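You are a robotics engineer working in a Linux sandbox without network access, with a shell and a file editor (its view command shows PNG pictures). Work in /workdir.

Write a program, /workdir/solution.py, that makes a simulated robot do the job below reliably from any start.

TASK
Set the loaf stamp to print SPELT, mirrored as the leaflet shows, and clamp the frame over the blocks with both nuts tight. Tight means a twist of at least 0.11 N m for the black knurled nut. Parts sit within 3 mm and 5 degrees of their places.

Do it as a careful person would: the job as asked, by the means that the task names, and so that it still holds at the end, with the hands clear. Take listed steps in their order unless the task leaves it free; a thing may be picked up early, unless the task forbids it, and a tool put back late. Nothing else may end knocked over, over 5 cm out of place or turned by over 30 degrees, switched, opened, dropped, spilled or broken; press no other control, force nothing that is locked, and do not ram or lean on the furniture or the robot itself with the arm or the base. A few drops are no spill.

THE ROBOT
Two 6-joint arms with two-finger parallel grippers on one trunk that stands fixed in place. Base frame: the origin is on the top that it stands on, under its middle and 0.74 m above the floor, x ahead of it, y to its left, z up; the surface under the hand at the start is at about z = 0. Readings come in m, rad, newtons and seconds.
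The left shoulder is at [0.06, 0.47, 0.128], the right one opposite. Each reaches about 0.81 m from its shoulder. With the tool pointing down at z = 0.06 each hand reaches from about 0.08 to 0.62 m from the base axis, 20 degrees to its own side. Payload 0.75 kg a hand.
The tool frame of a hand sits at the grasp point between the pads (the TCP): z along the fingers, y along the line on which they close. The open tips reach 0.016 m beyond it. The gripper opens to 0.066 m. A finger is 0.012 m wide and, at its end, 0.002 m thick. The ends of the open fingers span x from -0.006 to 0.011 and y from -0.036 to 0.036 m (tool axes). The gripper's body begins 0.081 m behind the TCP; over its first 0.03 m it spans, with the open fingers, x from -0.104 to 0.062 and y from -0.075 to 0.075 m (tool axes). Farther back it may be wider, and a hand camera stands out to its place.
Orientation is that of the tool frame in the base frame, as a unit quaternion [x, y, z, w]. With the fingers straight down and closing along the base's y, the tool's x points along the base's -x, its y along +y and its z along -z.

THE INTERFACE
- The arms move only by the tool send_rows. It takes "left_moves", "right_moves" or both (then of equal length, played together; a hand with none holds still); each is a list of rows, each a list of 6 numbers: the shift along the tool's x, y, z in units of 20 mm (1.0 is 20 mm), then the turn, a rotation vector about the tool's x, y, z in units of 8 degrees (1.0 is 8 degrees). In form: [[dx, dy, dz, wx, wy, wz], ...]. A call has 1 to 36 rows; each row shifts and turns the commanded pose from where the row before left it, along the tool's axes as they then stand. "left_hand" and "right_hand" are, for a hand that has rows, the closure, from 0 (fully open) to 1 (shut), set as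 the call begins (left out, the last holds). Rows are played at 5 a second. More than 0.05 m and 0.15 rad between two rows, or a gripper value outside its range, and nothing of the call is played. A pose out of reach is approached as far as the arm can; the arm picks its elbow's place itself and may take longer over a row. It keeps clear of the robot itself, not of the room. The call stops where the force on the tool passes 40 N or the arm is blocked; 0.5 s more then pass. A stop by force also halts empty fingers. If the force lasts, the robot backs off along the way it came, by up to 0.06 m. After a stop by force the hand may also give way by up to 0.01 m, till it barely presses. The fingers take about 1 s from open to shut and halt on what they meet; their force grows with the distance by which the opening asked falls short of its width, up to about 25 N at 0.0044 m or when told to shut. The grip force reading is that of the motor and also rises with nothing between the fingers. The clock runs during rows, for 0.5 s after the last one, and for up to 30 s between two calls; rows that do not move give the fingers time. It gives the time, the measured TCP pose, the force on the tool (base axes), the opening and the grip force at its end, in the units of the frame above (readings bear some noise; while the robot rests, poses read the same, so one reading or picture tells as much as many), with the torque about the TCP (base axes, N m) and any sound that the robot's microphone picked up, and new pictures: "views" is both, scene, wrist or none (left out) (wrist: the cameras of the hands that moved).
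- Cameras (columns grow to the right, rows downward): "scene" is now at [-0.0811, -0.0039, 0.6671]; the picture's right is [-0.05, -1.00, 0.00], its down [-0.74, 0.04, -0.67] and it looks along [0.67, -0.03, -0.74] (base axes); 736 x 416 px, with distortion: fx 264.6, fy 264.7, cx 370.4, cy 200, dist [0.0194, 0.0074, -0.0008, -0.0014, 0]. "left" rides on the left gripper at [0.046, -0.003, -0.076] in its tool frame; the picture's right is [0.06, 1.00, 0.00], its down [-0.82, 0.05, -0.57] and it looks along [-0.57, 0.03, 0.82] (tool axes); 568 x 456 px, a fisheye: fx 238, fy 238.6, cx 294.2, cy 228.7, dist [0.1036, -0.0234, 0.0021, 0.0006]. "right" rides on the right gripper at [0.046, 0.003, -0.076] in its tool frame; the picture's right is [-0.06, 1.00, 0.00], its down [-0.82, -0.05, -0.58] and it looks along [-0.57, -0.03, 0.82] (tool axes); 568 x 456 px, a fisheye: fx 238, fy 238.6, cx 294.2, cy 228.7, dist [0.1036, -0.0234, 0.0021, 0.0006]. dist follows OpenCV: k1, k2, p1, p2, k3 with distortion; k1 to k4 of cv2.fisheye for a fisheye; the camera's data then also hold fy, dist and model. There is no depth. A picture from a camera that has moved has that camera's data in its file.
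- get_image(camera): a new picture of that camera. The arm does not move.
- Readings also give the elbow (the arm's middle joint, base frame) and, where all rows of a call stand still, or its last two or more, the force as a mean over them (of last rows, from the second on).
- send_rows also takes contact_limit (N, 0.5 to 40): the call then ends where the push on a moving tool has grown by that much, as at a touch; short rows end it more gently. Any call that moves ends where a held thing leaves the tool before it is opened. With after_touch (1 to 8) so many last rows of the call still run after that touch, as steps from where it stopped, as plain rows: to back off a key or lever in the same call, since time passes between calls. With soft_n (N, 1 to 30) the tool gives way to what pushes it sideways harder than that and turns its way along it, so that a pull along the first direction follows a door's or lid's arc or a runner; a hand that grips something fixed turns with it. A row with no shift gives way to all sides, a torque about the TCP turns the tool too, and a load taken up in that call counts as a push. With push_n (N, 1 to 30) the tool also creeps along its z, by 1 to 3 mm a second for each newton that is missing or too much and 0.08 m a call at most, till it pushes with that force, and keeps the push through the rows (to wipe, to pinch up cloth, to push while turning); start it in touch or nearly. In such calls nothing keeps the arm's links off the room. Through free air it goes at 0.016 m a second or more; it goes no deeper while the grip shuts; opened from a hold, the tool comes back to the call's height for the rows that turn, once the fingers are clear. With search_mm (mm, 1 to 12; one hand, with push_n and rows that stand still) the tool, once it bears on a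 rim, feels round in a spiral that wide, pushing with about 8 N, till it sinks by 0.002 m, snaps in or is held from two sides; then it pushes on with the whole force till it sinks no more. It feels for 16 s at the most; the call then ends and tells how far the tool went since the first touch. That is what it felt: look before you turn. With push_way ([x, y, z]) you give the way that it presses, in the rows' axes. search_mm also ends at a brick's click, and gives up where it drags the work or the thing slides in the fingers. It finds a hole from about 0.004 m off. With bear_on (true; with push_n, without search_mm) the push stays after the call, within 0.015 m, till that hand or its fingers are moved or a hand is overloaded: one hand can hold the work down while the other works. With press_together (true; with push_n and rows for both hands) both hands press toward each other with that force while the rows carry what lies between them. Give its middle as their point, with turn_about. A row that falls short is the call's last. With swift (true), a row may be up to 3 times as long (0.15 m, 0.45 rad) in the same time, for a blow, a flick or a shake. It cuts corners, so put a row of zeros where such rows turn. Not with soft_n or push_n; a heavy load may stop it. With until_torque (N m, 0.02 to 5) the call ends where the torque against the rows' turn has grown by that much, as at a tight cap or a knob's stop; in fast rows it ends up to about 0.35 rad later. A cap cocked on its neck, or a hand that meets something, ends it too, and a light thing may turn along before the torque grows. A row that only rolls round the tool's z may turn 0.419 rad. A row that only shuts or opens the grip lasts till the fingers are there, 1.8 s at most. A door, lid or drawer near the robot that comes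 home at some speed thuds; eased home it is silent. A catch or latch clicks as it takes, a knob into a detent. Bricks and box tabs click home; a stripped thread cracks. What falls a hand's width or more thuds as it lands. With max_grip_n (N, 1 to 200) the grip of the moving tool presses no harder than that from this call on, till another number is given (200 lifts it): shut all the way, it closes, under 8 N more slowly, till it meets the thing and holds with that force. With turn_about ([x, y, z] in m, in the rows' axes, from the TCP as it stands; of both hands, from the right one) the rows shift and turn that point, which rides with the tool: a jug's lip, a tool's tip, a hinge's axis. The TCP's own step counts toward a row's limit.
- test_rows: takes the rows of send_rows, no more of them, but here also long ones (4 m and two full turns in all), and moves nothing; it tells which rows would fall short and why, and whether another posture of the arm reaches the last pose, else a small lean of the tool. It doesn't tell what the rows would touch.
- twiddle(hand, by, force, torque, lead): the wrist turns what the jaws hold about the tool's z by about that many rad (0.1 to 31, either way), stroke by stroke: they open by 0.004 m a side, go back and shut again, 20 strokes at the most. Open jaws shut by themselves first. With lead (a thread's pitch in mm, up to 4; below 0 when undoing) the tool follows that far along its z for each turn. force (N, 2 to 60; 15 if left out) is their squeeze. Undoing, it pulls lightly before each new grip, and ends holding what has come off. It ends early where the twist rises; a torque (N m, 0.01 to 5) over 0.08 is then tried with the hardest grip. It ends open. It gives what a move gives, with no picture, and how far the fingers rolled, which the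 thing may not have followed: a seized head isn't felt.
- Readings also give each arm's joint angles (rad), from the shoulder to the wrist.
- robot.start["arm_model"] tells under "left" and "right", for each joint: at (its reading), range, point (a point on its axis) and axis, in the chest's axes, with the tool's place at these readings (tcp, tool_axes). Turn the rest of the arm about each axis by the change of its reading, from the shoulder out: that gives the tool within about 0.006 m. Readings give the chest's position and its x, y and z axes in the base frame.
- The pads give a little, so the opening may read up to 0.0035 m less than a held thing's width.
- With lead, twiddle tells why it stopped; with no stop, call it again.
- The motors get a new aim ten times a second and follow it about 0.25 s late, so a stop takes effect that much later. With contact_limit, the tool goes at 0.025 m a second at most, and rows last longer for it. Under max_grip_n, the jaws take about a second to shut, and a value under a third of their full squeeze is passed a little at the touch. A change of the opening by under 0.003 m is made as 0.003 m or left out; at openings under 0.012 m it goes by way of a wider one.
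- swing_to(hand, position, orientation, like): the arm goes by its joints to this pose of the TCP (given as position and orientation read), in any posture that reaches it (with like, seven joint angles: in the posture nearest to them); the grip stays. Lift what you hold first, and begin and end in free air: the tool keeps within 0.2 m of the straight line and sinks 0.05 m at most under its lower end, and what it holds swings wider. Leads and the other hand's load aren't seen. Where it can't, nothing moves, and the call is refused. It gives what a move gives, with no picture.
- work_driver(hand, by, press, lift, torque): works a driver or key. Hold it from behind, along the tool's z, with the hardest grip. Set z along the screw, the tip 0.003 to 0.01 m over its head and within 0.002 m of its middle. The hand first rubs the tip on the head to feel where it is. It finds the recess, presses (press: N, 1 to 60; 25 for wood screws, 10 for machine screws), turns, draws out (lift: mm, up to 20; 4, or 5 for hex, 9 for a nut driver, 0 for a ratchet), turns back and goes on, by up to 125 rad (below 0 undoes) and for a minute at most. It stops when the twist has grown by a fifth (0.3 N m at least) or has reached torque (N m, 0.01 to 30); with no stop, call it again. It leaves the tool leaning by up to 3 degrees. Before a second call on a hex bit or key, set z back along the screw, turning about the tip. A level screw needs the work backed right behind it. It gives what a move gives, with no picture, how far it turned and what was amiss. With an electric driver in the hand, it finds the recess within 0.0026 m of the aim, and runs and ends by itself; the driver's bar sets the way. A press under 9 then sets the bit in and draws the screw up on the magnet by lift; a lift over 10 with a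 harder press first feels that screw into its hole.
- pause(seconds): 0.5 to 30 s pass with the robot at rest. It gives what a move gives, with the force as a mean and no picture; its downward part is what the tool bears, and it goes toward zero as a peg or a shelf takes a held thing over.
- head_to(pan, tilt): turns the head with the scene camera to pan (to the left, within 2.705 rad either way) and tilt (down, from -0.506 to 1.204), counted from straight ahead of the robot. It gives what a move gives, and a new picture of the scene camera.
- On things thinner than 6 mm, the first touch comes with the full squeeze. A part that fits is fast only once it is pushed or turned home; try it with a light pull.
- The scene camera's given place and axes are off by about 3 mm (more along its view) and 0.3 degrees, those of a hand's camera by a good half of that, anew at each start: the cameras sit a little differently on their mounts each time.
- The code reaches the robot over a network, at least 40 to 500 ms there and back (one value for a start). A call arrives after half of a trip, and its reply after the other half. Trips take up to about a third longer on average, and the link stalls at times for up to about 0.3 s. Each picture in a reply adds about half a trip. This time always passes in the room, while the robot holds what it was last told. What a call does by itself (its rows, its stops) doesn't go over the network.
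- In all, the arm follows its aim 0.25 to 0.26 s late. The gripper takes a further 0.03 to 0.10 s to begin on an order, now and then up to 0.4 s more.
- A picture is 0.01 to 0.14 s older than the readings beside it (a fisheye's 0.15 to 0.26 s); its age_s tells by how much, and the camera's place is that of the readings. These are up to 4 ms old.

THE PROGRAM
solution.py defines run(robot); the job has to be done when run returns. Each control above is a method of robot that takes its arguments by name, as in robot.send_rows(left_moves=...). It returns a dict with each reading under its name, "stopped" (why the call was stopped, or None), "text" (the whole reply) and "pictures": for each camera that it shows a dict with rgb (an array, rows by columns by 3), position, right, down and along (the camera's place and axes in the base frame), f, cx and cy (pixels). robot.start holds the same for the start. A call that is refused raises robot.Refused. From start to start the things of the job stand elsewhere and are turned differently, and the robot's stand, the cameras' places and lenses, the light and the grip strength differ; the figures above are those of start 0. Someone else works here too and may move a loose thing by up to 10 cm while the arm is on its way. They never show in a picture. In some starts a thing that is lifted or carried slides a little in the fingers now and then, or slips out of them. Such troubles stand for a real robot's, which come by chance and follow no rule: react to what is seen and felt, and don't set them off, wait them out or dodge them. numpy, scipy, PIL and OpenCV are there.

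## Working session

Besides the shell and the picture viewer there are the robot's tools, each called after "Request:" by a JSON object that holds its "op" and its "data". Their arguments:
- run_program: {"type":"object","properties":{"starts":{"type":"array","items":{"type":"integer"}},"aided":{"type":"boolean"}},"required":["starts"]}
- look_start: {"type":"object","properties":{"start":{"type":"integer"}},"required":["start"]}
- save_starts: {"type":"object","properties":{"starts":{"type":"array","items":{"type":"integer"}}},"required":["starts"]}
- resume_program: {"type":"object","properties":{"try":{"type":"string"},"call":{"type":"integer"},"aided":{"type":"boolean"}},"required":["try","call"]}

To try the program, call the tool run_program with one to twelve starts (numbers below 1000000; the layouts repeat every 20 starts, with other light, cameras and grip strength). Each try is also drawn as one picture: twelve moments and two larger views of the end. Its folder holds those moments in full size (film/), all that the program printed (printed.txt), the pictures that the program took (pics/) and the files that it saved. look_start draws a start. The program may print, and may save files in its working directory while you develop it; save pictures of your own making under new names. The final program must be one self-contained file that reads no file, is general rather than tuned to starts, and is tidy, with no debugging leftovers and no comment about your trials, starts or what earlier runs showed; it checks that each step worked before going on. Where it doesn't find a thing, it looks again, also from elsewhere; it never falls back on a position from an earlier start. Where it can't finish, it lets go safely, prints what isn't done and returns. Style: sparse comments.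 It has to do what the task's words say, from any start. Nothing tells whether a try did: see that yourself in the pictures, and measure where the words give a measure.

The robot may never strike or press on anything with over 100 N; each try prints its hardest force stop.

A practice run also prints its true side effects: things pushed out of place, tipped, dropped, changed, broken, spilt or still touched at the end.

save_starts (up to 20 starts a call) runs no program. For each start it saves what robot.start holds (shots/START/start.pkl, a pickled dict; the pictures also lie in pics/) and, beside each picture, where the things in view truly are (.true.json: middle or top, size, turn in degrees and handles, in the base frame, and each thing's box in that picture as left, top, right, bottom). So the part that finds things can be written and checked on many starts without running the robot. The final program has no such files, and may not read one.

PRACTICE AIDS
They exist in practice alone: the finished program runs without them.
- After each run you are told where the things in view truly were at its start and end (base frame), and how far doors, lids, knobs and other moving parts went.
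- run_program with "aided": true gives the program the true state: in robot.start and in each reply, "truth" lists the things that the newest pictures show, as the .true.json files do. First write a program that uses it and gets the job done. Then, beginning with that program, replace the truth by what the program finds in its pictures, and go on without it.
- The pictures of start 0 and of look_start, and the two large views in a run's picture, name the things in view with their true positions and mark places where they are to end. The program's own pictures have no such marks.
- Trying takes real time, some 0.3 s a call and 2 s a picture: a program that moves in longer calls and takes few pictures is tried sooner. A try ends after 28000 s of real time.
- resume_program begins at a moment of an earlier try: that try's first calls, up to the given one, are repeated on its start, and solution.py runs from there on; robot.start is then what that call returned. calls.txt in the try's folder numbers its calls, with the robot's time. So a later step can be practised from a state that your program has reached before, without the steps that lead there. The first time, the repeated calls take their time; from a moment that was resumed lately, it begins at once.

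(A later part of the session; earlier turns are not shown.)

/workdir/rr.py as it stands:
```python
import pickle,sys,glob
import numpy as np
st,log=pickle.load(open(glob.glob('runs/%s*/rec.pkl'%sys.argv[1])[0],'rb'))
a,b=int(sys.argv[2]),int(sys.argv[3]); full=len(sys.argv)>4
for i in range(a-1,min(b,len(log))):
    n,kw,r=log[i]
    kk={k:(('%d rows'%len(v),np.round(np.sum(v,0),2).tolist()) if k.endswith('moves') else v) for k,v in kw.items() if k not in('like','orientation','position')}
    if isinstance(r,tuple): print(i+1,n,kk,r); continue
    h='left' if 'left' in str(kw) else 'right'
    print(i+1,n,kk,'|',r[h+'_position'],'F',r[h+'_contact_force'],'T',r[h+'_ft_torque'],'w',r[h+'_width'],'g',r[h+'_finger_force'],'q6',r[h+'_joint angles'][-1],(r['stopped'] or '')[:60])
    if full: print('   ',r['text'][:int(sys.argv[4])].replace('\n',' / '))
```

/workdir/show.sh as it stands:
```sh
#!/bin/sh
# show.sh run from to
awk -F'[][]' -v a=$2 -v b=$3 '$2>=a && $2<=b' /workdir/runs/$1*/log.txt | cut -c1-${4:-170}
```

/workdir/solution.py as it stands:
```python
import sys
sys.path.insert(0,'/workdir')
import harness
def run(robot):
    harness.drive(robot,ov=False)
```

Request:
{"op": "run_program", "data": {"starts": [4,5,6,7,8,10,12,13], "aided": true}}

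```text
start 4: the program ran to its end; ended at 467 s after 189 calls; force stops 0; side effects: none; picture: runs/023_start4/film.png
truly, at the start (base frame, m): walnut stamp stock middle [0.365, 0.07, 0.038], turned -90.0 degrees; letter-p block middle [0.31, 0.27, 0.031], turned -90.0 degrees; wheat-ear block middle [0.493, 0.353, 0.031], turned -4.0 degrees; letter-t block middle [0.377, 0.369, 0.03], turned -97.0 degrees; letter-l block middle [0.326, -0.201, 0.03], turned 178.0 degrees; wheat-ear block middle [0.308, -0.258, 0.031], turned 105.0 degrees; letter-s block middle [0.418, -0.177, 0.031], turned -67.0 degrees; letter-e block middle [0.381, 0.249, 0.03], turned -78.0 degrees; keeper frame middle [0.485, 0.04, 0.016], turned -90.0 degrees; black knurled nut middle [0.395, -0.288, 0.019], turned -7.0 degrees; black knurled nut middle [0.454, -0.227, 0.019], turned 170.0 degrees; letter-y block middle [0.39, -0.13, 0.031], turned -94.0 degrees; loaf stamp board middle [0.37, 0.07, 0.006], turned -90.0 degrees; letter-o block middle [0.31, 0.335, 0.031], turned -93.0 degrees; loaf stamp leaflet middle [0.647, -0.153, 0.133], turned -90.0 degrees
truly, at the end (base frame, m): walnut stamp stock middle [0.365, 0.07, 0.038], turned -90.0 degrees; letter-p block middle [0.366, 0.042, 0.053], turned -90.0 degrees; wheat-ear block middle [0.366, 0.154, 0.053], turned -90.0 degrees; letter-t block middle [0.365, 0.126, 0.052], turned -89.0 degrees; letter-l block middle [0.366, 0.098, 0.052], turned -90.0 degrees; wheat-ear block middle [0.366, -0.014, 0.053], turned -90.0 degrees; letter-s block middle [0.365, 0.014, 0.053], turned -90.0 degrees; letter-e block middle [0.366, 0.07, 0.052], turned -90.0 degrees; keeper frame middle [0.366, 0.07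, 0.048], turned -90.0 degrees; black knurled nut middle [0.395, -0.288, 0.019], turned -7.0 degrees; black knurled nut middle [0.454, -0.227, 0.019], turned 170.0 degrees; letter-o block middle [0.31, 0.335, 0.031], turned -93.0 degrees; letter-y block middle [0.39, -0.13, 0.031], turned -94.0 degrees; loaf stamp board middle [0.37, 0.07, 0.006], turned -90.0 degrees; napkin middle [0.548, -0.566, 0.026], its own corners [[0.475, -0.494, 0.001], [0.531, -0.617, 0.001], [0.5, -0.658, 0.01], [0.69, -0.5, 0.003]], 23% lying open; dark trug handle middle [0.425, 0.69, 0.008], turned -90.0 degrees
the block is not where it was
the left arm stopped: stopped in row 5 (left hand): the held thing left the tool; the commanded pose is now the measured one
the frame slipped from the fingers
the frame is not in sight
the frame is not in sight
the frame is not in sight
the frame is not in sight
the frame is not where it was
the frame is not in sight
there is no way to bring the frame to its place
Not done: the frame, the first nut, the second nut
calls 189 t 467.0 cpu 31 10:22 9:36 8:52 7:69 6:85 5:96 4:124 3:140

start 5: the program ran to its end; ended at 1005 s after 399 calls; force stops 0; side effects: none; picture: runs/023_start5/film.png
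truly, at the start (base frame, m): walnut stamp stock middle [0.365, 0.17, 0.038], turned -90.0 degrees; letter-p block middle [0.31, 0.37, 0.031], turned -90.0 degrees; wheat-ear block middle [0.528, 0.308, 0.031], turned -90.0 degrees; letter-t block middle [0.429, 0.442, 0.03], turned 162.0 degrees; letter-l block middle [0.31, -0.03, 0.03], turned -88.0 degrees; wheat-ear block middle [0.324, -0.084, 0.031], turned -8.0 degrees; letter-s block middle [0.354, -0.186, 0.031], turned -105.0 degrees; letter-e block middle [0.431, 0.382, 0.03], turned -146.0 degrees; keeper frame middle [0.485, 0.14, 0.016], turned -90.0 degrees; black knurled nut middle [0.469, -0.202, 0.019], turned -16.0 degrees; black knurled nut middle [0.5, -0.108, 0.019], turned -90.0 degrees; letter-y block middle [0.39, -0.03, 0.031], turned -94.0 degrees; loaf stamp board middle [0.37, 0.17, 0.006], turned -90.0 degrees; loaf stamp leaflet middle [0.649, -0.045, 0.133], turned -90.0 degrees; letter-o block middle [0.31, 0.435, 0.031], turned -93.0 degrees
truly, at the end (base frame, m): walnut stamp stock middle [0.366, 0.169, 0.038], turned -90.0 degrees; letter-p block middle [0.366, 0.141, 0.053], turned -90.0 degrees; wheat-ear block middle [0.366, 0.253, 0.053], turned -90.0 degrees; letter-t block middle [0.366, 0.225, 0.052], turned -90.0 degrees; letter-l block middle [0.366, 0.197, 0.052], turned -90.0 degrees; wheat-ear block middle [0.366, 0.085, 0.053], turned -90.0 degrees; letter-s block middle [0.366, 0.113, 0.053], turned 90.0 degrees; letter-e block middle [0.366, 0.169, 0.052], turned -90.0 degrees; keeper frame middle [0.366, 0.17, 0.048], turned -90.0 degrees; black knurled nut middle [0.366, 0.285, 0.058], turned -118.0 degrees; black knurled nut middle [0.366, 0.053, 0.058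], turned 167.0 degrees; letter-o block middle [0.31, 0.435, 0.031], turned -93.0 degrees; loaf stamp board middle [0.37, 0.17, 0.006], turned -90.0 degrees; napkin middle [0.548, -0.466, 0.026], its own corners [[0.475, -0.394, 0.001], [0.531, -0.517, 0.001], [0.5, -0.558, 0.01], [0.69, -0.4, 0.003]], 23% lying open; letter-y block middle [0.39, -0.03, 0.031], turned -94.0 degrees
the block is not where it was
The stamp is set and clamped.
calls 399 t 1005.1 cpu 20 10:22 9:35 8:63 7:90 6:107 5:123 4:145 3:165 2:180 1:291 0:398

start 6: the program ran to its end; ended at 950 s after 395 calls; force stops 0; side effects: none; picture: runs/023_start6/film.png
truly, at the start (base frame, m): walnut stamp stock middle [0.365, 0.07, 0.038], turned -90.0 degrees; letter-p block middle [0.31, 0.27, 0.031], turned -90.0 degrees; wheat-ear block middle [0.474, 0.215, 0.031], turned 45.0 degrees; letter-t block middle [0.523, 0.341, 0.03], turned -166.0 degrees; letter-l block middle [0.31, -0.13, 0.03], turned -88.0 degrees; wheat-ear block middle [0.323, -0.261, 0.031], turned -143.0 degrees; letter-s block middle [0.368, -0.204, 0.031], turned -132.0 degrees; letter-e block middle [0.527, 0.219, 0.03], turned 177.0 degrees; keeper frame middle [0.485, 0.04, 0.016], turned -90.0 degrees; black knurled nut middle [0.411, -0.299, 0.019], turned -116.0 degrees; black knurled nut middle [0.508, -0.173, 0.019], turned 171.0 degrees; letter-y block middle [0.39, -0.13, 0.031], turned -94.0 degrees; loaf stamp board middle [0.37, 0.07, 0.006], turned -90.0 degrees; letter-o block middle [0.31, 0.335, 0.031], turned -93.0 degrees; loaf stamp leaflet middle [0.645, -0.17, 0.133], turned -90.0 degrees
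truly, at the end (base frame, m): walnut stamp stock middle [0.365, 0.068, 0.038], turned -90.0 degrees; letter-p block middle [0.365, 0.04, 0.053], turned -90.0 degrees; wheat-ear block middle [0.365, 0.151, 0.053], turned -90.0 degrees; letter-t block middle [0.365, 0.123, 0.052], turned -90.0 degrees; letter-l block middle [0.365, 0.095, 0.052], turned -90.0 degrees; wheat-ear block middle [0.366, -0.016, 0.053], turned -90.0 degrees; letter-s block middle [0.366, 0.012, 0.053], turned -90.0 degrees; letter-e block middle [0.365, 0.067, 0.052], turned -90.0 degrees; keeper frame middle [0.366, 0.067, 0.048], turned -90.0 degrees; black knurled nut middle [0.364, 0.184, 0.058], turned 144.0 degrees; black knurled nut middle [0.366, -0.048, 0.058], turned 152.0 degrees; letter-o block middle [0.31, 0.335, 0.031], turned -93.0 degrees; letter-y block middle [0.39, -0.13, 0.031], turned -94.0 degrees; loaf stamp board middle [0.37, 0.07, 0.006], turned -90.0 degrees; napkin middle [0.548, -0.566, 0.026], its own corners [[0.475, -0.494, 0.001], [0.531, -0.617, 0.001], [0.5, -0.658, 0.01], [0.69, -0.5, 0.003]], 23% lying open; dark trug handle middle [0.425, 0.69, 0.008], turned -90.0 degrees
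the block is not where it was
The stamp is set and clamped.
calls 395 t 950.3 cpu 19 10:22 9:36 8:49 7:66 6:78 5:90 4:114 3:132 2:187 1:286 0:394

start 7: the program ran to its end; ended at 904 s after 339 calls; force stops 0; side effects: none; picture: runs/023_start7/film.png
truly, at the start (base frame, m): walnut stamp stock middle [0.365, 0.07, 0.038], turned -90.0 degrees; letter-p block middle [0.31, 0.27, 0.031], turned -90.0 degrees; wheat-ear block middle [0.435, 0.246, 0.031], turned -168.0 degrees; letter-t block middle [0.509, 0.287, 0.03], turned 122.0 degrees; letter-l block middle [0.31, -0.13, 0.03], turned -88.0 degrees; wheat-ear block middle [0.329, -0.198, 0.031], turned -169.0 degrees; letter-s block middle [0.443, -0.189, 0.031], turned -27.0 degrees; letter-e block middle [0.483, 0.381, 0.03], turned -140.0 degrees; keeper frame middle [0.485, 0.04, 0.016], turned -90.0 degrees; black knurled nut middle [0.385, -0.277, 0.019], turned 148.0 degrees; black knurled nut middle [0.44, -0.292, 0.019], turned 97.0 degrees; letter-y block middle [0.39, -0.13, 0.031], turned -94.0 degrees; loaf stamp board middle [0.37, 0.07, 0.006], turned -90.0 degrees; letter-o block middle [0.31, 0.335, 0.031], turned -93.0 degrees; loaf stamp leaflet middle [0.648, -0.171, 0.133], turned -90.0 degrees
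truly, at the end (base frame, m): walnut stamp stock middle [0.366, 0.069, 0.038], turned -91.0 degrees; letter-p block middle [0.365, 0.041, 0.053], turned -91.0 degrees; wheat-ear block middle [0.367, 0.153, 0.053], turned -91.0 degrees; letter-t block middle [0.366, 0.125, 0.052], turned -91.0 degrees; letter-l block middle [0.366, 0.097, 0.052], turned -91.0 degrees; wheat-ear block middle [0.364, -0.014, 0.053], turned -91.0 degrees; letter-s block middle [0.365, 0.014, 0.053], turned -91.0 degrees; letter-e block middle [0.366, 0.069, 0.052], turned -91.0 degrees; keeper frame middle [0.366, 0.068, 0.048], turned -91.0 degrees; black knurled nut middle [0.364, -0.047, 0.058], turned 135.0 degrees; black knurled nut middle [0.367, 0.185, 0.058], turned -13.0 degrees; letter-o block middle [0.31, 0.335, 0.031], turned -93.0 degrees; letter-y block middle [0.39, -0.13, 0.031], turned -94.0 degrees; loaf stamp board middle [0.37, 0.07, 0.006], turned -90.0 degrees; napkin middle [0.548, -0.566, 0.026], its own corners [[0.475, -0.494, 0.001], [0.531, -0.617, 0.001], [0.5, -0.658, 0.01], [0.69, -0.5, 0.003]], 23% lying open; dark trug handle middle [0.425, 0.69, 0.008], turned -90.0 degrees
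the nut is not where it was
The stamp is set and clamped.
calls 339 t 904.3 cpu 17 10:22 9:34 8:46 7:59 6:70 5:82 4:104 3:119 2:134 1:233 0:338

start 8: the program ran to its end; ended at 925 s after 372 calls; force stops 0; side effects: none; picture: runs/023_start8/film.png
truly, at the start (base frame, m): walnut stamp stock middle [0.365, 0.12, 0.038], turned -90.0 degrees; letter-p block middle [0.322, 0.296, 0.031], turned 78.0 degrees; wheat-ear block middle [0.511, 0.344, 0.031], turned -21.0 degrees; letter-t block middle [0.448, 0.303, 0.03], turned 118.0 degrees; letter-l block middle [0.31, -0.08, 0.03], turned -88.0 degrees; wheat-ear block middle [0.322, -0.234, 0.031], turned 132.0 degrees; letter-s block middle [0.492, -0.194, 0.031], turned 44.0 degrees; letter-e block middle [0.382, 0.442, 0.03], turned -114.0 degrees; keeper frame middle [0.478, 0.129, 0.016], turned 84.0 degrees; black knurled nut middle [0.497, -0.089, 0.019], turned -176.0 degrees; black knurled nut middle [0.402, -0.226, 0.019], turned 73.0 degrees; letter-y block middle [0.39, -0.08, 0.031], turned -94.0 degrees; loaf stamp board middle [0.37, 0.12, 0.006], turned -90.0 degrees; letter-o block middle [0.31, 0.385, 0.031], turned -93.0 degrees; loaf stamp leaflet middle [0.646, -0.108, 0.133], turned -90.0 degrees
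truly, at the end (base frame, m): walnut stamp stock middle [0.367, 0.121, 0.038], turned -90.0 degrees; letter-p block middle [0.368, 0.093, 0.053], turned -90.0 degrees; wheat-ear block middle [0.367, 0.205, 0.053], turned -90.0 degrees; letter-t block middle [0.367, 0.177, 0.052], turned -90.0 degrees; letter-l block middle [0.367, 0.149, 0.052], turned -90.0 degrees; wheat-ear block middle [0.368, 0.037, 0.053], turned -90.0 degrees; letter-s block middle [0.368, 0.065, 0.053], turned 90.0 degrees; letter-e block middle [0.367, 0.121, 0.052], turned -90.0 degrees; keeper frame middle [0.368, 0.12, 0.048], turned 90.0 degrees; black knurled nut middle [0.368, 0.005, 0.063], turned 118.0 degrees; black knurled nut middle [0.273, -0.001, 0.019], turned 72.0 degrees; letter-o block middle [0.31, 0.385, 0.031], turned -93.0 degrees; loaf stamp board middle [0.37, 0.12, 0.006], turned -90.0 degrees; napkin middle [0.548, -0.516, 0.026], its own corners [[0.475, -0.444, 0.001], [0.531, -0.568, 0.001], [0.5, -0.609, 0.01], [0.69, -0.45, 0.003]], 23% lying open; letter-y block middle [0.39, -0.08, 0.031], turned -94.0 degrees; dark trug handle middle [0.425, 0.74, 0.008], turned -90.0 degrees
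the fingers missed the nut
the nut is not where it was
the nut does not go into its place
the nut does not go into its place
the nut cannot be reached
the nut cannot be reached
the nut cannot be reached
the nut cannot be reached
Not done: the first nut, the second nut
calls 372 t 924.5 cpu 21 10:22 9:37 8:49 7:64 6:79 5:91 4:107 3:120 2:132

start 10: the program ran to its end; ended at 986 s after 367 calls; force stops 0; side effects: none; picture: runs/023_start10/film.png
truly, at the start (base frame, m): walnut stamp stock middle [0.366, 0.061, 0.038], turned -90.0 degrees; letter-p block middle [0.31, 0.27, 0.031], turned -90.0 degrees; wheat-ear block middle [0.536, 0.296, 0.031], turned -95.0 degrees; letter-t block middle [0.447, 0.338, 0.03], turned 173.0 degrees; letter-l block middle [0.31, -0.13, 0.03], turned -88.0 degrees; wheat-ear block middle [0.31, -0.195, 0.031], turned 88.0 degrees; letter-s block middle [0.474, -0.23, 0.031], turned -175.0 degrees; letter-e block middle [0.498, 0.204, 0.03], turned 73.0 degrees; keeper frame middle [0.485, 0.04, 0.016], turned -90.0 degrees; black knurled nut middle [0.493, -0.294, 0.019], turned 129.0 degrees; black knurled nut middle [0.423, -0.239, 0.019], turned -67.0 degrees; loaf stamp board middle [0.37, 0.07, 0.006], turned -90.0 degrees; letter-y block middle [0.39, -0.13, 0.031], turned -94.0 degrees; letter-o block middle [0.31, 0.335, 0.031], turned -93.0 degrees; loaf stamp leaflet middle [0.645, -0.17, 0.133], turned -90.0 degrees
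truly, at the end (base frame, m): walnut stamp stock middle [0.367, 0.06, 0.038], turned -90.0 degrees; letter-p block middle [0.367, 0.031, 0.053], turned -90.0 degrees; wheat-ear block middle [0.368, 0.143, 0.053], turned -90.0 degrees; letter-t block middle [0.368, 0.115, 0.052], turned -91.0 degrees; letter-l block middle [0.368, 0.087, 0.052], turned -91.0 degrees; wheat-ear block middle [0.366, -0.024, 0.053], turned -90.0 degrees; letter-s block middle [0.367, 0.003, 0.053], turned -90.0 degrees; letter-e block middle [0.367, 0.059, 0.052], turned -90.0 degrees; keeper frame middle [0.368, 0.059, 0.048], turned -91.0 degrees; black knurled nut middle [0.368, 0.176, 0.058], turned 17.0 degrees; black knurled nut middle [0.366, -0.056, 0.058], turned -95.0 degrees; letter-o block middle [0.31, 0.335, 0.031], turned -93.0 degrees; letter-y block middle [0.39, -0.13, 0.031], turned -94.0 degrees; loaf stamp board middle [0.37, 0.07, 0.006], turned -90.0 degrees; napkin middle [0.548, -0.566, 0.026], its own corners [[0.475, -0.494, 0.001], [0.531, -0.617, 0.001], [0.5, -0.658, 0.01], [0.69, -0.5, 0.003]], 23% lying open; dark trug handle middle [0.425, 0.69, 0.008], turned -90.0 degrees
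The stamp is set and clamped.
calls 367 t 986.0 cpu 18 10:22 9:34 8:51 7:65 6:81 5:94 4:117 3:138 2:172 1:270 0:366

start 12: the program ran to its end; ended at 1152 s after 487 calls; force stops 0; side effects: none; picture: runs/023_start12/film.png
truly, at the start (base frame, m): walnut stamp stock middle [0.379, 0.1, 0.038], turned 92.0 degrees; letter-p block middle [0.31, 0.27, 0.031], turned -90.0 degrees; wheat-ear block middle [0.464, 0.389, 0.031], turned 38.0 degrees; letter-t block middle [0.511, 0.22, 0.03], turned -1.0 degrees; letter-l block middle [0.306, -0.094, 0.03], turned 0.0 degrees; wheat-ear block middle [0.329, -0.274, 0.031], turned -127.0 degrees; letter-s block middle [0.5, -0.139, 0.031], turned 115.0 degrees; letter-e block middle [0.347, 0.419, 0.03], turned -157.0 degrees; keeper frame middle [0.485, 0.04, 0.016], turned -90.0 degrees; black knurled nut middle [0.436, -0.28, 0.019], turned -91.0 degrees; black knurled nut middle [0.496, -0.263, 0.019], turned -72.0 degrees; letter-y block middle [0.39, -0.13, 0.031], turned -94.0 degrees; letter-o block middle [0.31, 0.335, 0.031], turned -93.0 degrees; loaf stamp board middle [0.37, 0.07, 0.006], turned -90.0 degrees; loaf stamp leaflet middle [0.645, -0.17, 0.133], turned -90.0 degrees
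truly, at the end (base frame, m): walnut stamp stock middle [0.378, 0.098, 0.038], turned 91.0 degrees; letter-p block middle [0.377, 0.126, 0.053], turned 91.0 degrees; wheat-ear block middle [0.376, 0.182, 0.053], turned 91.0 degrees; letter-t block middle [0.379, 0.042, 0.052], turned 91.0 degrees; letter-l block middle [0.378, 0.07, 0.052], turned 91.0 degrees; wheat-ear block middle [0.379, 0.014, 0.053], turned 91.0 degrees; letter-s block middle [0.376, 0.155, 0.053], turned 91.0 degrees; letter-e block middle [0.378, 0.098, 0.052], turned 91.0 degrees; keeper frame middle [0.377, 0.099, 0.048], turned -89.0 degrees; black knurled nut middle [0.381, -0.017, 0.058], turned -101.0 degrees; black knurled nut middle [0.375, 0.214, 0.058], turned -177.0 degrees; letter-o block middle [0.31, 0.335, 0.031], turned -93.0 degrees; letter-y block middle [0.39, -0.13, 0.031], turned -94.0 degrees; loaf stamp board middle [0.37, 0.07, 0.006], turned -90.0 degrees; napkin middle [0.548, -0.566, 0.026], its own corners [[0.475, -0.494, 0.001], [0.531, -0.617, 0.001], [0.5, -0.658, 0.01], [0.69, -0.5, 0.003]], 23% lying open; dark trug handle middle [0.425, 0.69, 0.008], turned -90.0 degrees
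the frame does not sit right
a place is out of the left arm's reach
the frame is not where it was
The stamp is set and clamped.
calls 487 t 1152.0 cpu 23 10:22 9:37 8:54 7:80 6:97 5:112 4:140 3:160 2:265 1:380 0:486

start 13: the program ran to its end; ended at 554 s after 190 calls; force stops 0; side effects: none; picture: runs/023_start13/film.png
truly, at the start (base frame, m): walnut stamp stock middle [0.365, 0.07, 0.038], turned -90.0 degrees; letter-p block middle [0.323, 0.247, 0.031], turned -121.0 degrees; wheat-ear block middle [0.399, 0.397, 0.031], turned -12.0 degrees; letter-t block middle [0.466, 0.386, 0.03], turned 88.0 degrees; letter-l block middle [0.31, -0.142, 0.03], turned -132.0 degrees; wheat-ear block middle [0.31, -0.195, 0.031], turned 88.0 degrees; letter-s block middle [0.355, -0.271, 0.031], turned -39.0 degrees; letter-e block middle [0.432, 0.333, 0.03], turned -116.0 degrees; keeper frame middle [0.485, 0.04, 0.016], turned -90.0 degrees; black knurled nut middle [0.419, -0.301, 0.019], turned 141.0 degrees; black knurled nut middle [0.463, -0.128, 0.019], turned -60.0 degrees; loaf stamp board middle [0.37, 0.07, 0.006], turned -90.0 degrees; letter-y block middle [0.39, -0.13, 0.031], turned -94.0 degrees; letter-o block middle [0.31, 0.335, 0.031], turned -93.0 degrees; loaf stamp leaflet middle [0.645, -0.17, 0.133], turned -90.0 degrees
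truly, at the end (base frame, m): walnut stamp stock middle [0.365, 0.07, 0.038], turned -90.0 degrees; letter-p block middle [0.365, 0.042, 0.053], turned -90.0 degrees; wheat-ear block middle [0.365, 0.154, 0.053], turned -90.0 degrees; letter-t block middle [0.365, 0.126, 0.052], turned -90.0 degrees; letter-l block middle [0.365, 0.098, 0.052], turned -90.0 degrees; wheat-ear block middle [0.365, -0.014, 0.053], turned -90.0 degrees; letter-s block middle [0.366, 0.015, 0.053], turned -90.0 degrees; letter-e block middle [0.366, 0.07, 0.052], turned -90.0 degrees; keeper frame middle [0.485, 0.04, 0.016], turned -90.0 degrees; black knurled nut middle [0.419, -0.301, 0.019], turned 141.0 degrees; black knurled nut middle [0.463, -0.128, 0.019], turned -60.0 degrees; letter-o block middle [0.31, 0.335, 0.031], turned -93.0 degrees; letter-y block middle [0.39, -0.13, 0.031], turned -94.0 degrees; loaf stamp board middle [0.37, 0.07, 0.006], turned -90.0 degrees; napkin middle [0.548, -0.566, 0.026], its own corners [[0.475, -0.494, 0.001], [0.531, -0.617, 0.001], [0.5, -0.658, 0.01], [0.69, -0.5, 0.003]], 23% lying open; dark trug handle middle [0.425, 0.69, 0.008], turned -90.0 degrees
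the block is not where it was
the block in the hand is not made out
the frame is not where it was
the frame is not where it was
the frame is not where it was
the frame is not where it was
the frame is not where it was
the frame is not where it was
the frame is not where it was
the frame is not where it was
Not done: the frame, the first nut, the second nut
calls 190 t 554.2 cpu 29 10:22 9:34 8:51 7:64 6:79 5:92 4:125 3:142
```

```bash
cd /workdir && ./show.sh 023_start4 140 160 150; python3 rr.py 023_start4 144 152; echo; ./show.sh 023_start13 142 160 150; echo;  ./show.sh 023_start12 160 270 130 | grep -v stock
```

```text
[140]   stock 0.87 433 [-0.6 -0.2  0. ][-0.3 -0.4  0. ] walnut sta d[3.2 1.4 0. ] yaw 0.0 tilt 0.5/0
[140]   see block T 0.90 like 0.93 True letter-t b d[2.9 1.9 1. ] yaw -0.2 tilt 0.6/0
[140]   SEATED -2 [-0.4 -0.4  0.7][-0.1 -0.1 -0.3]
[140] checkpoint 3
[140] PLAN frame None at [489.  43.  12.] left turn 180 lean 15 cost 1.5 to [368.  71.  44.] final
[141]   see frame None 0.81  True keeper fra d[ 4.5  1.3 -0.9] yaw 0.0 tilt 0.4/0
[148]   grip w 53.4 miss [-0.   0.1  0.7]
[149]   held 0.68  [ 1.1  0.3 -3.1][0.3 0.2 0.1] keeper fra d[3.  1.5 0.5] yaw -0.0 tilt 0.7/1
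[149]   stock 0.89 391 [-0.   0.7  0.5][ 0.  -0.5  0. ] walnut sta d[4.2 0.8 0.5] yaw 0.0 tilt 0.5/0
[151]   held 0.82  [ 0.6 -0.1 -0.2][-0.4  0.3 -0.2] keeper fra d[3.8 2.1 0.2] yaw 0.0 tilt 0.6/0
[151]   stock 0.91 309 [-0.1  0.2  0.4][ 0.1 -0.4  0.1] walnut sta d[4.3 0.9 0.4] yaw 0.2 tilt 0.4/0
[154]   hover [-0.2 -0.4 27.9][0.2 0.  0. ] F [0.0, 1.1, -2.5]
[155]   hover [-3.8 -0.7 22. ][-0.3  0.8  0.1] F [4.4, -4.4, 9.0]
[157]   held 0.71  [-0.5  0.2  0.3][ 0.2 -1.9  0.1] keeper fra d[3.7 1.6 0.7] yaw 0.3 tilt 1.9/2
[157]   stock 0.87 374 [ 1.1 -0.2  0.4][-0.2 -0.6  0.1] walnut sta d[ 4.1 -0.2  0.4] yaw 0.3 tilt 0.6/0
[159]   held 0.78  [ 0.4 -0.1  0.1][-0.3  0.  -0. ] keeper fra d[3.1 1.3 0.5] yaw 0.4 tilt 0.3/0
[159]   stock 0.84 360 [-0.8  0.1  0.3][-0.1 -0.2 -0.1] walnut sta d[4.1 0.6 0.3] yaw 0.1 tilt 0.3/0
[160] PRINT the left arm stopped: stopped in row 5 (left hand): the held thing left the tool; the commanded pose is now the measured one
[160] PRINT the frame slipped from the fingers
144 send_rows {'left_moves': ('6 rows', [0.4, 0.07, 1.13, -0.01, -0.0, -0.04])} | [0.4861, 0.0416, 0.0379] F [8.2, -6.6, 1.9] T [0.12, 0.12, -0.01] w 0.0658 g 0.1 q6 -0.876 
145 send_rows {'left_moves': ('5 rows', [0.01, -0.01, -0.0, 0.0, 0.0, -0.0])} | [0.4861, 0.0415, 0.038] F [5.4, -4.6, 0.7] T [0.1, 0.07, -0.03] w 0.0658 g 0.0 q6 -0.878 
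146 send_rows {'left_moves': ('5 rows', [0.0, 0.01, 0.0, 0.0, 0.0, -0.0])} | [0.4867, 0.0422, 0.0397] F [-10.3, 6.5, -2.4] T [-0.11, -0.17, 0.01] w 0.0658 g 0.2 q6 -0.876 
147 send_rows {'left_moves': ('5 rows', [-0.0, -0.0, 0.02, 0.0, -0.0, -0.0])} | [0.4875, 0.0404, 0.0384] F [9.5, -7.1, 0.0] T [0.06, -0.04, 0.03] w 0.0658 g 0.0 q6 -0.874 
148 send_rows {'left_moves': ('4 rows', [0.0, 0.0, 0.0, 0.0, 0.0, 0.0]), 'left_hand': 1.0} | [0.4874, 0.0404, 0.0384] F [7.6, -7.0, -0.2] T [0.02, -0.09, -0.01] w 0.0534 g 33.0 q6 -0.874 
149 send_rows {'left_moves': ('16 rows', [0.44, -6.16, -3.84, 0.1, 0.06, -0.1]), 'views': 'wrist'} | [0.3642, 0.0682, 0.1108] F [-0.1, 0.1, -3.9] T [-0.17, -0.09, 0.06] w 0.0534 g 33.0 q6 -0.763 
150 send_rows {'left_moves': ('5 rows', [-0.04, 0.03, -0.0, -0.04, -0.05, 0.02])} | [0.364, 0.0689, 0.1115] F [-2.7, 3.1, -3.8] T [-0.02, -0.1, 0.03] w 0.0534 g 32.7 q6 -0.763 
151 send_rows {'left_moves': ('5 rows', [0.16, 0.04, 0.45, -0.02, -0.01, -0.01]), 'views': 'wrist'} | [0.3662, 0.0684, 0.1028] F [1.3, -2.0, -2.4] T [-0.08, -0.02, 0.01] w 0.0534 g 32.8 q6 -0.773 
152 send_rows {'left_moves': ('5 rows', [-0.02, -0.01, 0.04, 0.03, 0.04, -0.04])} | [0.3643, 0.0675, 0.1045] F [-3.9, 4.2, -4.1] T [-0.06, -0.18, 0.05] w 0.0534 g 32.9 q6 -0.768 

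[142]   stock 0.96 322 [ 0.1  0.  -0.8][-0.2 -0.1 -0.1] walnut sta d[ 1.7 -3.2 -0.8] yaw -0.2 tilt 0.2/0
[142]   see block T 0.95 like 0.96 True letter-t b d[ 1.6 -3.1  0. ] yaw -0.1 tilt 1.6/0
[142]   SEATED -2 [-0.7 -0.3  0.2][0.1 1.7 0.1]
[142] checkpoint 3
[142] PLAN frame None at [393. 387.  12.] left turn 0 lean 0 cost 0.0 to [367.  67.  44.] final
[143]   see frame None 0.06  False keeper fra d[-95.9 342.8  -0.8] yaw -3.8 tilt 0.0/0
[143] PRINT the frame is not where it was
[147] frame 0.04 keeper fra d[-316.4  332.6    0. ] yaw 87.0 tilt 0.0/0
[148] PLAN frame None at [169. 373.  12.] left turn 0 lean 30 cost 3.0 to [367.  67.  44.] final
[149]   see frame None 0.05  False keeper fra d[-325.   334.4    0.4] yaw 87.9 tilt 0.0/0
[149] PRINT the frame is not where it was
[154] frame 0.04 keeper fra d[-318.4  338.6    0. ] yaw 81.0 tilt 0.0/0
[155] PLAN frame None at [167. 379.  12.] left turn 0 lean 30 cost 3.0 to [367.  67.  44.] final
[156]   see frame None 0.10  False keeper fra d[-332.5  343.6   -0.4] yaw 84.4 tilt 0.0/0
[156] PRINT the frame is not where it was
[160] frame 0.05 keeper fra d[-320.4  328.6    0. ] yaw 84.0 tilt 0.0/0

[160]   see block T 0.92 like 0.94 True letter-t b d[ 0.7  3.5 -0.2] yaw 1.0 tilt 1.6/0
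[160]   SEATED -2 [ 0.8 -0.1 -0.3][-0.3 -0.9 -0. ]
[160] checkpoint 3
[160] PLAN frame None at [482.  44.  12.] left turn 180 lean 20 cost 2.0 to [379. 103.  44.] final
[161]   see frame None 0.82  True keeper fra d[2.  5.1 0.6] yaw 0.7 tilt 0.1/0
[166]   grip w 53.3 miss [-1.2  1.3 -0.2]
[167]   held 0.79  [ 1.4 -0.4 -0.8][ 0.1 -0.   0. ] keeper fra d[ 0.8  4.5 -0.8] yaw 0.8 tilt 0.6/1
[169]   held 0.86  [0.5 0.  0.4][ 0.  -0.2  0.1] keeper fra d[ 0.2  5.2 -0.2] yaw 0.4 tilt 1.3/1
[175]   hover [ 0.6 -0.1 26.6][-0.  -0.1  0.3] F [2.7, -3.1, -1.7]
[176]   hover [ 1.2  0.5 12.7][ 0.1 -0.1  0.4] F [-2.3, 4.6, -5.4]
[177]   hover [ 0.8 -0.2 -0.1][-0.2  0.2  0.2] F [-3.1, 2.4, -2.9]
[179]   see frame None 0.94  True keeper fra d[ 0.5 -4.6 -0. ] yaw 0.7 tilt 0.1/0
[179]   SEATED frame [-9.   0.1  0.5][-0.   0.  -0.2]
[180]   see frame None 0.79  True keeper fra d[  0.9 -19.9   0.5] yaw 0.6 tilt 0.2/0
[180]   SEATED frame [-24.4   0.1   0.4][-0.   0.1 -0.2]
[180] PRINT the frame does not sit right
[180] PLAN frame None at [380.  80.  44.] left turn 0 lean 0 cost 0.0 to [379. 104.  44.] final
[181]   see frame None 0.96  True keeper fra d[  1.  -20.2  -0.4] yaw 0.8 tilt 0.5/0
[184]   grip w 53.3 miss [ 1.  -0.6 -0.5]
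[185]   held 0.72  [-9.3  0.4  0.7][-0.7  0.4  0.2] keeper fra d[  1.2 -29.8   0. ] yaw 0.9 tilt 0.6/0
[187]   held 0.78  [-2.9 -0.1 -0.4][-0.3 -0.6  0.1] keeper fra d[  0.7 -32.5  -0.2] yaw 0.7 tilt 1.2/1
[193]   hover [-0.5 -1.1 29.3][-0.1 -0.  -0. ] F [-4.4, 5.5, -2.9]
[194]   hover [-2.6 -2.3 25.2][-0.9  1.1  0. ] F [3.5, -3.8, 12.8]
[196]   held 0.68  [-0.7  0.2  0.7][-1.4 -0.2 -0.3] keeper fra d[  1.4 -33.    0.6] yaw 0.8 tilt 1.5/2
[198]   held 0.74  [ 0.2 -0.   0.1][-0.4  0.1  0. ] keeper fra d[  1.2 -33.    0.7] yaw 1.1 tilt 0.5/4
[198]   hover [ 0.1 -0.2 29.1][-0.1  0.1 -0.2] F [4.6, -5.6, -0.4]
[199]   hover [-0.6 -0.3 18.1][-0.4  0.5 -0.1] F [-0.5, 0.4, 5.6]
[201]   held 0.70  [ 0.2 -0.1  1.3][-1.3  6.6  0.2] keeper fra d[  1.5 -32.1   4.2] yaw 0.5 tilt 6.8/8
[203]   held 0.69  [-0.7 -0.  -0.1][-0.5  0.1 -0. ] keeper fra d[  1.5 -33.2   0.3] yaw 0.6 tilt 0.6/5
[205]   hover [ 1.5 -0.7 29.6][-0.   0.1  0.1] F [-4.8, 5.6, -4.5]
[206]   hover [-0.1 -0.8 17.7][-0.3  0.4  0. ] F [3.6, -3.8, 4.3]
[208]   held 0.74  [ 1.6 -0.5  2.2][-0.7  6.9  0.8] keeper fra d[  1.9 -31.1   5.1] yaw 0.8 tilt 7.0/8
[210]   held 0.74  [-1.2  0.4 -1.1][ 0.5 -0.5 -0.2] keeper fra d[  1.5 -32.4  -0.5] yaw 0.8 tilt 1.1/6
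[215]   hover [-1.4  0.1 29.8][-0.2 -0.   0.1] F [-4.6, 5.4, -5.4]
[216]   hover [-1.9 -0.3 18. ][-0.3  0.4  0. ] F [-3.2, 3.7, 0.8]
[218]   held 0.56  [ 1.1 -0.6  2.3][-0.8  6.2  0.5] keeper fra d[  2.  -30.6   5.8] yaw 0.5 tilt 6.2/8
[221]   held 0.69  [-1.9  0.5 -1.3][1.3 0.  0. ] keeper fra d[  1.3 -32.3   0.2] yaw 1.1 tilt 1.6/6
[223]   hover [ 0.1  0.8 27.2][ 0.1 -0.1  0. ] F [-3.2, 4.8, -3.7]
[224]   hover [-0.8  1.3 19.6][-0.4  0.3  0.1] F [4.4, -5.4, 9.2]
[226]   held 0.56  [ 4.9 -0.3  1.4][-0.4  5.2 -0.1] keeper fra d[  1.8 -27.8   4.4] yaw -0.3 tilt 5.3/8
[228]   held 0.74  [ 4.1  0.3 -0.8][1.2 0.9 0.5] keeper fra d[  1.9 -23.9   1. ] yaw 0.7 tilt 1.3/5
[234]   hover [-1.2 -1.4 32.9][-0.2  0.2  0.3] F [-7.1, 10.0, -4.6]
[235]   hover [-1.8 -1.1 17.6][-0.2  0.4  0.1] F [-7.4, 8.0, -2.4]
[237]   held 0.57  [ 4.4 -0.1  0.2][-0.2  5.3  0.1] keeper fra d[  1.1 -18.6   3.2] yaw -0.1 tilt 5.2/7
[237] PRINT a place is out of the left arm's reach
[243] PLAN frame None at [474. 372.  12.] left turn 0 lean 0 cost 0.0 to [379. 103.  44.] final
[244]   see frame None 1.00  True keeper fra d[-3.   3.5  0.8] yaw 0.9 tilt 0.4/0
[244] PRINT the frame is not where it was
[246] PLAN frame None at [473. 394.  13.] left turn 0 lean 0 cost 0.0 to [379. 103.  44.] final
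[247]   see frame None 0.98  True keeper fra d[-2.9  3.9  0.8] yaw 0.9 tilt 0.6/0
[253]   grip w 53.3 miss [ 0.   0.2 -0. ]
[254]   held 0.81  [-0.   0.3  0.7][-0.6 -0.3  0.1] keeper fra d[0.3 2.3 0.2] yaw 0.7 tilt 0.8/0
[257]   held 0.87  [-0.1  0.   0.2][-0.4  0.1 -0. ] keeper fra d[0.1 2.5 0.1] yaw 0.8 tilt 0.4/1
[261]   hover [ 0.   0.2 30.4][-0.1  0.2  0.1] F [2.7, -3.3, -0.3]
[262]   hover [ 0.4  0.4 10.9][ 0.1 -0.1  0. ] F [0.5, -0.1, -2.9]
[263]   hover [0.  0.8 0.7][-0.   0.1  0.1] F [0.1, -0.6, 1.4]
[265]   see frame None 0.98  True keeper fra d[ 0.2  3.3 -0.1] yaw 1.1 tilt 0.6/0
[265]   SEATED frame [0.1 0.2 0. ][ 0.  -0.2  0.1]
[265] checkpoint 2
[265] PLAN nut None at [ 501. -257.   12.] right turn 90 lean 0 cost 0.0 to [255.  -9.  12.] RELAY
[267]   see nut None 0.73  True black knur d[ 5.3  4.7 -0.5] yaw 72.0 tilt 0.0/0
```

```bash
cd /workdir && ./show.sh 023_start8 132 175 150 | cut -c1-140; echo; ./show.sh 023_start13 92 125 140 | grep -v stock; ls runs/023_start12/ov runs/023_start13/ov runs/023_start8/ov
```

```text
[132]   stock 0.91 639 [ 0.7  0.5 -0.1][-0.1 -0.2  0. ] walnut sta d[ 5.6  5.3 -0.1] yaw -0.1 tilt 0.2/0
[132]   see frame None 0.96  True keeper fra d[5.2 5.8 0.1] yaw -0.0 tilt 0.1/0
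[132]   SEATED frame [-0.6 -0.6  0.1][-0.  -0.3  0.1]
[132] checkpoint 2
[132] PLAN nut None at [502. -82.  12.] right turn 0 lean 15 cost 1.5 to [257. -94.  12.] RELAY
[134]   see nut None 0.99  True black knur d[ 3.8  5.8 -0.5] yaw -4.0 tilt 0.0/0
[138]   grip w 25.7 miss [-0.3 -0.7 -0.1]
[142] PLAN nut None at [257. -94.  12.] right turn 0 lean 0 cost 0.0 to [370.   9.  52.] final
[143]   see nut None 0.96  True black knur d[ 3.2  6.5 -0.5] yaw -4.1 tilt 0.0/0
[146]   grip w 25.7 miss [ 0.6  0.2 -0.9]
[147]   held 0.72  [ 0.1  0.3 -0. ][-0.2 -0.1 -0. ] black knur d[3.8 6.7 0.5] yaw -4.4 tilt 0.4/1
[147]   stock 0.89 339 [ 0.5 -1.1  0. ][0.2 0.1 0.1] walnut sta d[4.  5.6 0. ] yaw 0.0 tilt 0.2/0
[154]   hover [ 1.  -0.1 13.8][ 0.2 -0.1 -0. ] F [6.9, 11.8, 2.6]
[155]   hover [0.8 0.9 6.9][-0.2 -0.5  0. ] F [-7.8, -11.6, -7.0]
[158]   stock 0.93 658 [0.4 0.  2.5][-0.   0.2 -0.2] walnut sta d[4.  6.3 2.5] yaw -0.2 tilt 0.2/0
[163]   stroke [ 0.3  0.4 -0.5][-0.2  0.1 34.6] w 25.4 T 0.01 
[165]   stroke [-0.3  0.3 -2.3][ 0.2 -0.1 34.9] w 25.1 T 0.04 
[167]   stroke [-0.7 -0.3 -2.9][ 0.3 -0.3 34.9] w 25.7 T 0.02 
[169]   stroke [-0.7 -0.4 -3. ][ 0.3 -0.3 35.1] w 25.9 T 0.05 
[171]   stroke [-1.4 -0.5 -5.6][ 0.3 -0.8 35. ] w 25.1 T 0.06 
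[173]   stroke [-1.1 -0.3 -7.4][ 0.3 -0.8 35. ] w 25.4 T 0.05 
[175]   stroke [-0.5 -0.1 -7.1][ 0.4 -0.7 35. ] w 25.7 T 0.07 

[92]   see block E 0.95 like 0.93 True letter-e b d[ 2.5 -2.3  0.6] yaw -0.1 tilt 0.5/0
[92]   SEATED 0 [ 0.3  0.2 -0.1][ 0.1 -0.2 -0.1]
[92] checkpoint 5
[92] PLAN block L at [ 312. -143.   11.] right turn 180 lean 0 cost 0.0 to [255.   7.  12.] RELAY
[94]   see block L 0.83 like 0.95 True letter-l b d[ 1.  -2.8  1.1] yaw -0.6 tilt 0.8/0
[97]   grip w 28.8 miss [0.6 0.3 0.2]
[101] PLAN block L at [255.   7.  12.] left turn 0 lean 0 cost 0.0 to [367.  96.  34.] final
[103]   see block L 0.82 like 0.96 True letter-l b d[ 1.8 -2.5 -0. ] yaw 0.0 tilt 0.4/0
[106]   grip w 28.8 miss [ 0.6  0.5 -0.6]
[107]   held 0.52 like 0.18 [-2.5  0.3  0.7][-0.3  4.7 -0.2] letter-l b d[ 2.  -2.   4.4] yaw 0.7 tilt 5.0/1
[107] PRINT the block in the hand is not made out
[111] PLAN block L at [276. 107.  12.] left turn 0 lean 0 cost 0.0 to [367.  96.  34.] final
[112]   see block L 0.83 like 0.95 True letter-l b d[ 1.5 -2.6 -0.1] yaw 0.1 tilt 0.6/0
[116]   grip w 28.8 miss [-0.3  0.7 -0.3]
[117]   held 0.84 like 0.76 [-0.5  0.2  0.9][ 0.4 -0.7 -0.2] letter-l b d[ 1.9 -2.   0.6] yaw -0.5 tilt 0.8/0
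[119]   held 0.86 like 0.77 [0.1 0.1 0.1][ 0.1 -0.4  0. ] letter-l b d[ 2.3 -1.9  0.7] yaw 0.1 tilt 0.4/1
[122]   hover [-0.2  0.1 12.6][-0.1  0.1 -0.2] F [0.0, 0.4, -0.4]
[123]   hover [ 0.  -0.1 -0.1][ 0.3 -0.2 -0.1] F [0.6, -1.0, 3.5]
[125]   see block L 0.91 like 0.93 True letter-l b d[ 2.5 -1.8  0.8] yaw -0.4 tilt 1.1/0
[125]   SEATED -1 [0.5 0.  0. ][ 0.2 -1.1 -0.3]
[125] checkpoint 4
[125] PLAN block T at [466. 385.  11.] left turn 180 lean 20 cost 2.0 to [367. 124.  34.] final
runs/023_start12/ov:
218_held.jpg
226_held.jpg
237_held.jpg
284_held.jpg

runs/023_start13/ov:
036_see.jpg
107_held.jpg
143_see.jpg
149_see.jpg
156_see.jpg
162_see.jpg
168_see.jpg
175_see.jpg
181_see.jpg
187_see.jpg

runs/023_start8/ov:
180_see.jpg
190_held.jpg
200_held.jpg
210_held.jpg
220_held.jpg
232_held.jpg
242_held.jpg
250_held.jpg
260_held.jpg
268_held.jpg
282_held.jpg
292_held.jpg
298_held.jpg
308_held.jpg
320_held.jpg
328_held.jpg
338_held.jpg
349_held.jpg
361_held.jpg
```

```bash
cd /workdir && ls runs/007_start11 runs/007_start11/pics runs/007_start15/pics runs/007_start0/pics | tr '\n' ' '; cat mont.py; cat runs/007_start11/solution.py | head -60
```

```text
runs/007_start0/pics: 000_left.json 000_left.png 000_right.json 000_right.png 000_scene.json 000_scene.png 003_scene.json 003_scene.png 004_left.json 004_left.png 005_left.json 005_left.png 007_left.json 007_left.png 008_left.json 008_left.png 010_left.json 010_left.png 011_left.json 011_left.png 012_left.json 012_left.png 014_left.json 014_left.png 015_left.json 015_left.png 020_right.json 020_right.png  runs/007_start11: calls.txt film film.png out.pkl pics printed.txt solution.py  runs/007_start11/pics: 000_left.json 000_left.png 000_right.json 000_right.png 000_scene.json 000_scene.png 004_scene.json 004_scene.png 005_left.json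 005_left.png 006_left.json 006_left.png 008_left.json 008_left.png 009_left.json 009_left.png 011_left.json 011_left.png 012_left.json 012_left.png 014_left.json 014_left.png 015_left.json 015_left.png 018_right.json 018_right.png  runs/007_start15/pics: 000_left.json 000_left.png 000_right.json 000_right.png 000_scene.json 000_scene.png 004_scene.json 004_scene.png 005_left.json 005_left.png 006_left.json 006_left.png 008_left.json 008_left.png 009_left.json 009_left.png 011_left.json 011_left.png 012_left.json 012_left.png 014_left.json 014_left.png 015_left.json 015_left.png 020_right.json 020_right.png import sys, cv2, numpy as np
def mont(files, out, cols=3, scale=1.0, rot=True, crop=None):
    ims=[]
    for f in files:
        im=cv2.imread(f) if isinstance(f,str) else f
        if rot and (not isinstance(f,str) or 'scene' not in f): im=cv2.rotate(im,cv2.ROTATE_180)
        if crop: im=im[crop[1]:crop[3],crop[0]:crop[2]]
        im=cv2.resize(im,None,fx=scale,fy=scale,interpolation=cv2.INTER_CUBIC if scale>1 else cv2.INTER_AREA)
        if isinstance(f,str): cv2.putText(im,f.split('/')[-1][:-4],(4,14),0,0.5,(0,255,255),1)
        ims.append(im)
    h=max(i.shape[0] for i in ims); w=max(i.shape[1] for i in ims)
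    rows=(len(ims)+cols-1)//cols
    M=np.zeros((rows*h,cols*w,3),np.uint8)
    for k,i in enumerate(ims): M[k//cols*h:k//cols*h+i.shape[0],k%cols*w:k%cols*w+i.shape[1]]=i
    cv2.imwrite(out,M)
if __name__=='__main__':
    mont(sys.argv[4:],sys.argv[1],int(sys.argv[2]),float(sys.argv[3]))
import sys; sys.path.insert(0,'/workdir')
from dev import *
def run(robot):
    log=[]
    try: work(robot,log)
    finally: pickle.dump((robot.start,log), open('out.pkl', 'wb'))
def work(robot,log):
    L, R = Arm(robot,'left',log), Arm(robot,'right',log)
    L.go([0.27,0.33,0.2],down(0),quiet=True); R.go([0.27,-0.33,0.2],down(0),quiet=True)
    r=robot.head_to(pan=0.0,tilt=0.95); log.append(dict(h='scene',r=r,tag='scene'))
    tr=r['truth']
    sy=[t for t in tr if 'stock' in t['name']][0]['centre'][1]
    odd=any(t.get('tilt',0)>5 and 'block' in t['name'] for t in tr)
    for A,sg in ((L,1),(R,-1)):
        A.go([0.36,max(0.06,sy*sg)*sg,0.14],down(0),views='wrist',tag='stock',quiet=True)
        for t in sorted(tr,key=lambda t:t['centre'][1]*sg):
            if (t['centre'][1]-sy)*sg<0.03 or 'block' not in t['name']: continue
            if odd and t['tilt']<5: continue
            c=np.array(t['centre']); c[2]=0
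            for yaw,back,z in ((0,.02,.11),(-90*sg,-.0,.1),(-45*sg,-.04,.1),(70*sg,0.0,.1)) if not odd else ((0,0,.16),(0,0,.09),(-90,0,.09),(-135,0,.09),(-180,0,.09),(-45,0,.09),(45,0,.09),(90,0,.09)):
                if sg<0 and c[0]>.43 and abs(yaw)<60: continue
                if A.go(c+Rz(yaw)@[-back,0,z],down(yaw),views='wrist',tag=t['name'],quiet=True): log[-1]['t']=t
            A.go(A.p+[0,0,.02],down(0),quiet=True)
        if not odd and sg>0:
            for x,y,yaw in ((.49,.2,0),(.49,.2,-90),(.48,.12,-90),(.49,.24,-45),(.49,.2,60),(.47,.15,0)):
                A.go([x,y,.07],down(yaw),views='wrist',tag='frame',quiet=True)
            A.go(A.p+[0,0,.07],down(0),quiet=True)
        if not odd and sg<0:
            t=min([t for t in tr if 'nut' in t['name']],key=lambda t:t['centre'][0]); c=np.array(t['centre'])
            for yaw,back in ((0,0),(0,.04),(90,-.04),(90,.03)):
                if A.go(c+Rz(yaw)@[-back,0,.075],down(yaw),views='wrist',tag='nut',quiet=True): log[-1]['t']=t
        A.go([0.27,0.33*sg,0.2],down(0),quiet=True)
```

```bash
cd /workdir && python3 mont.py /tmp/m.png 3 0.9 runs/007_start{11,15,0}/pics/{005,008}_left.png
```

```text
(no output)
```

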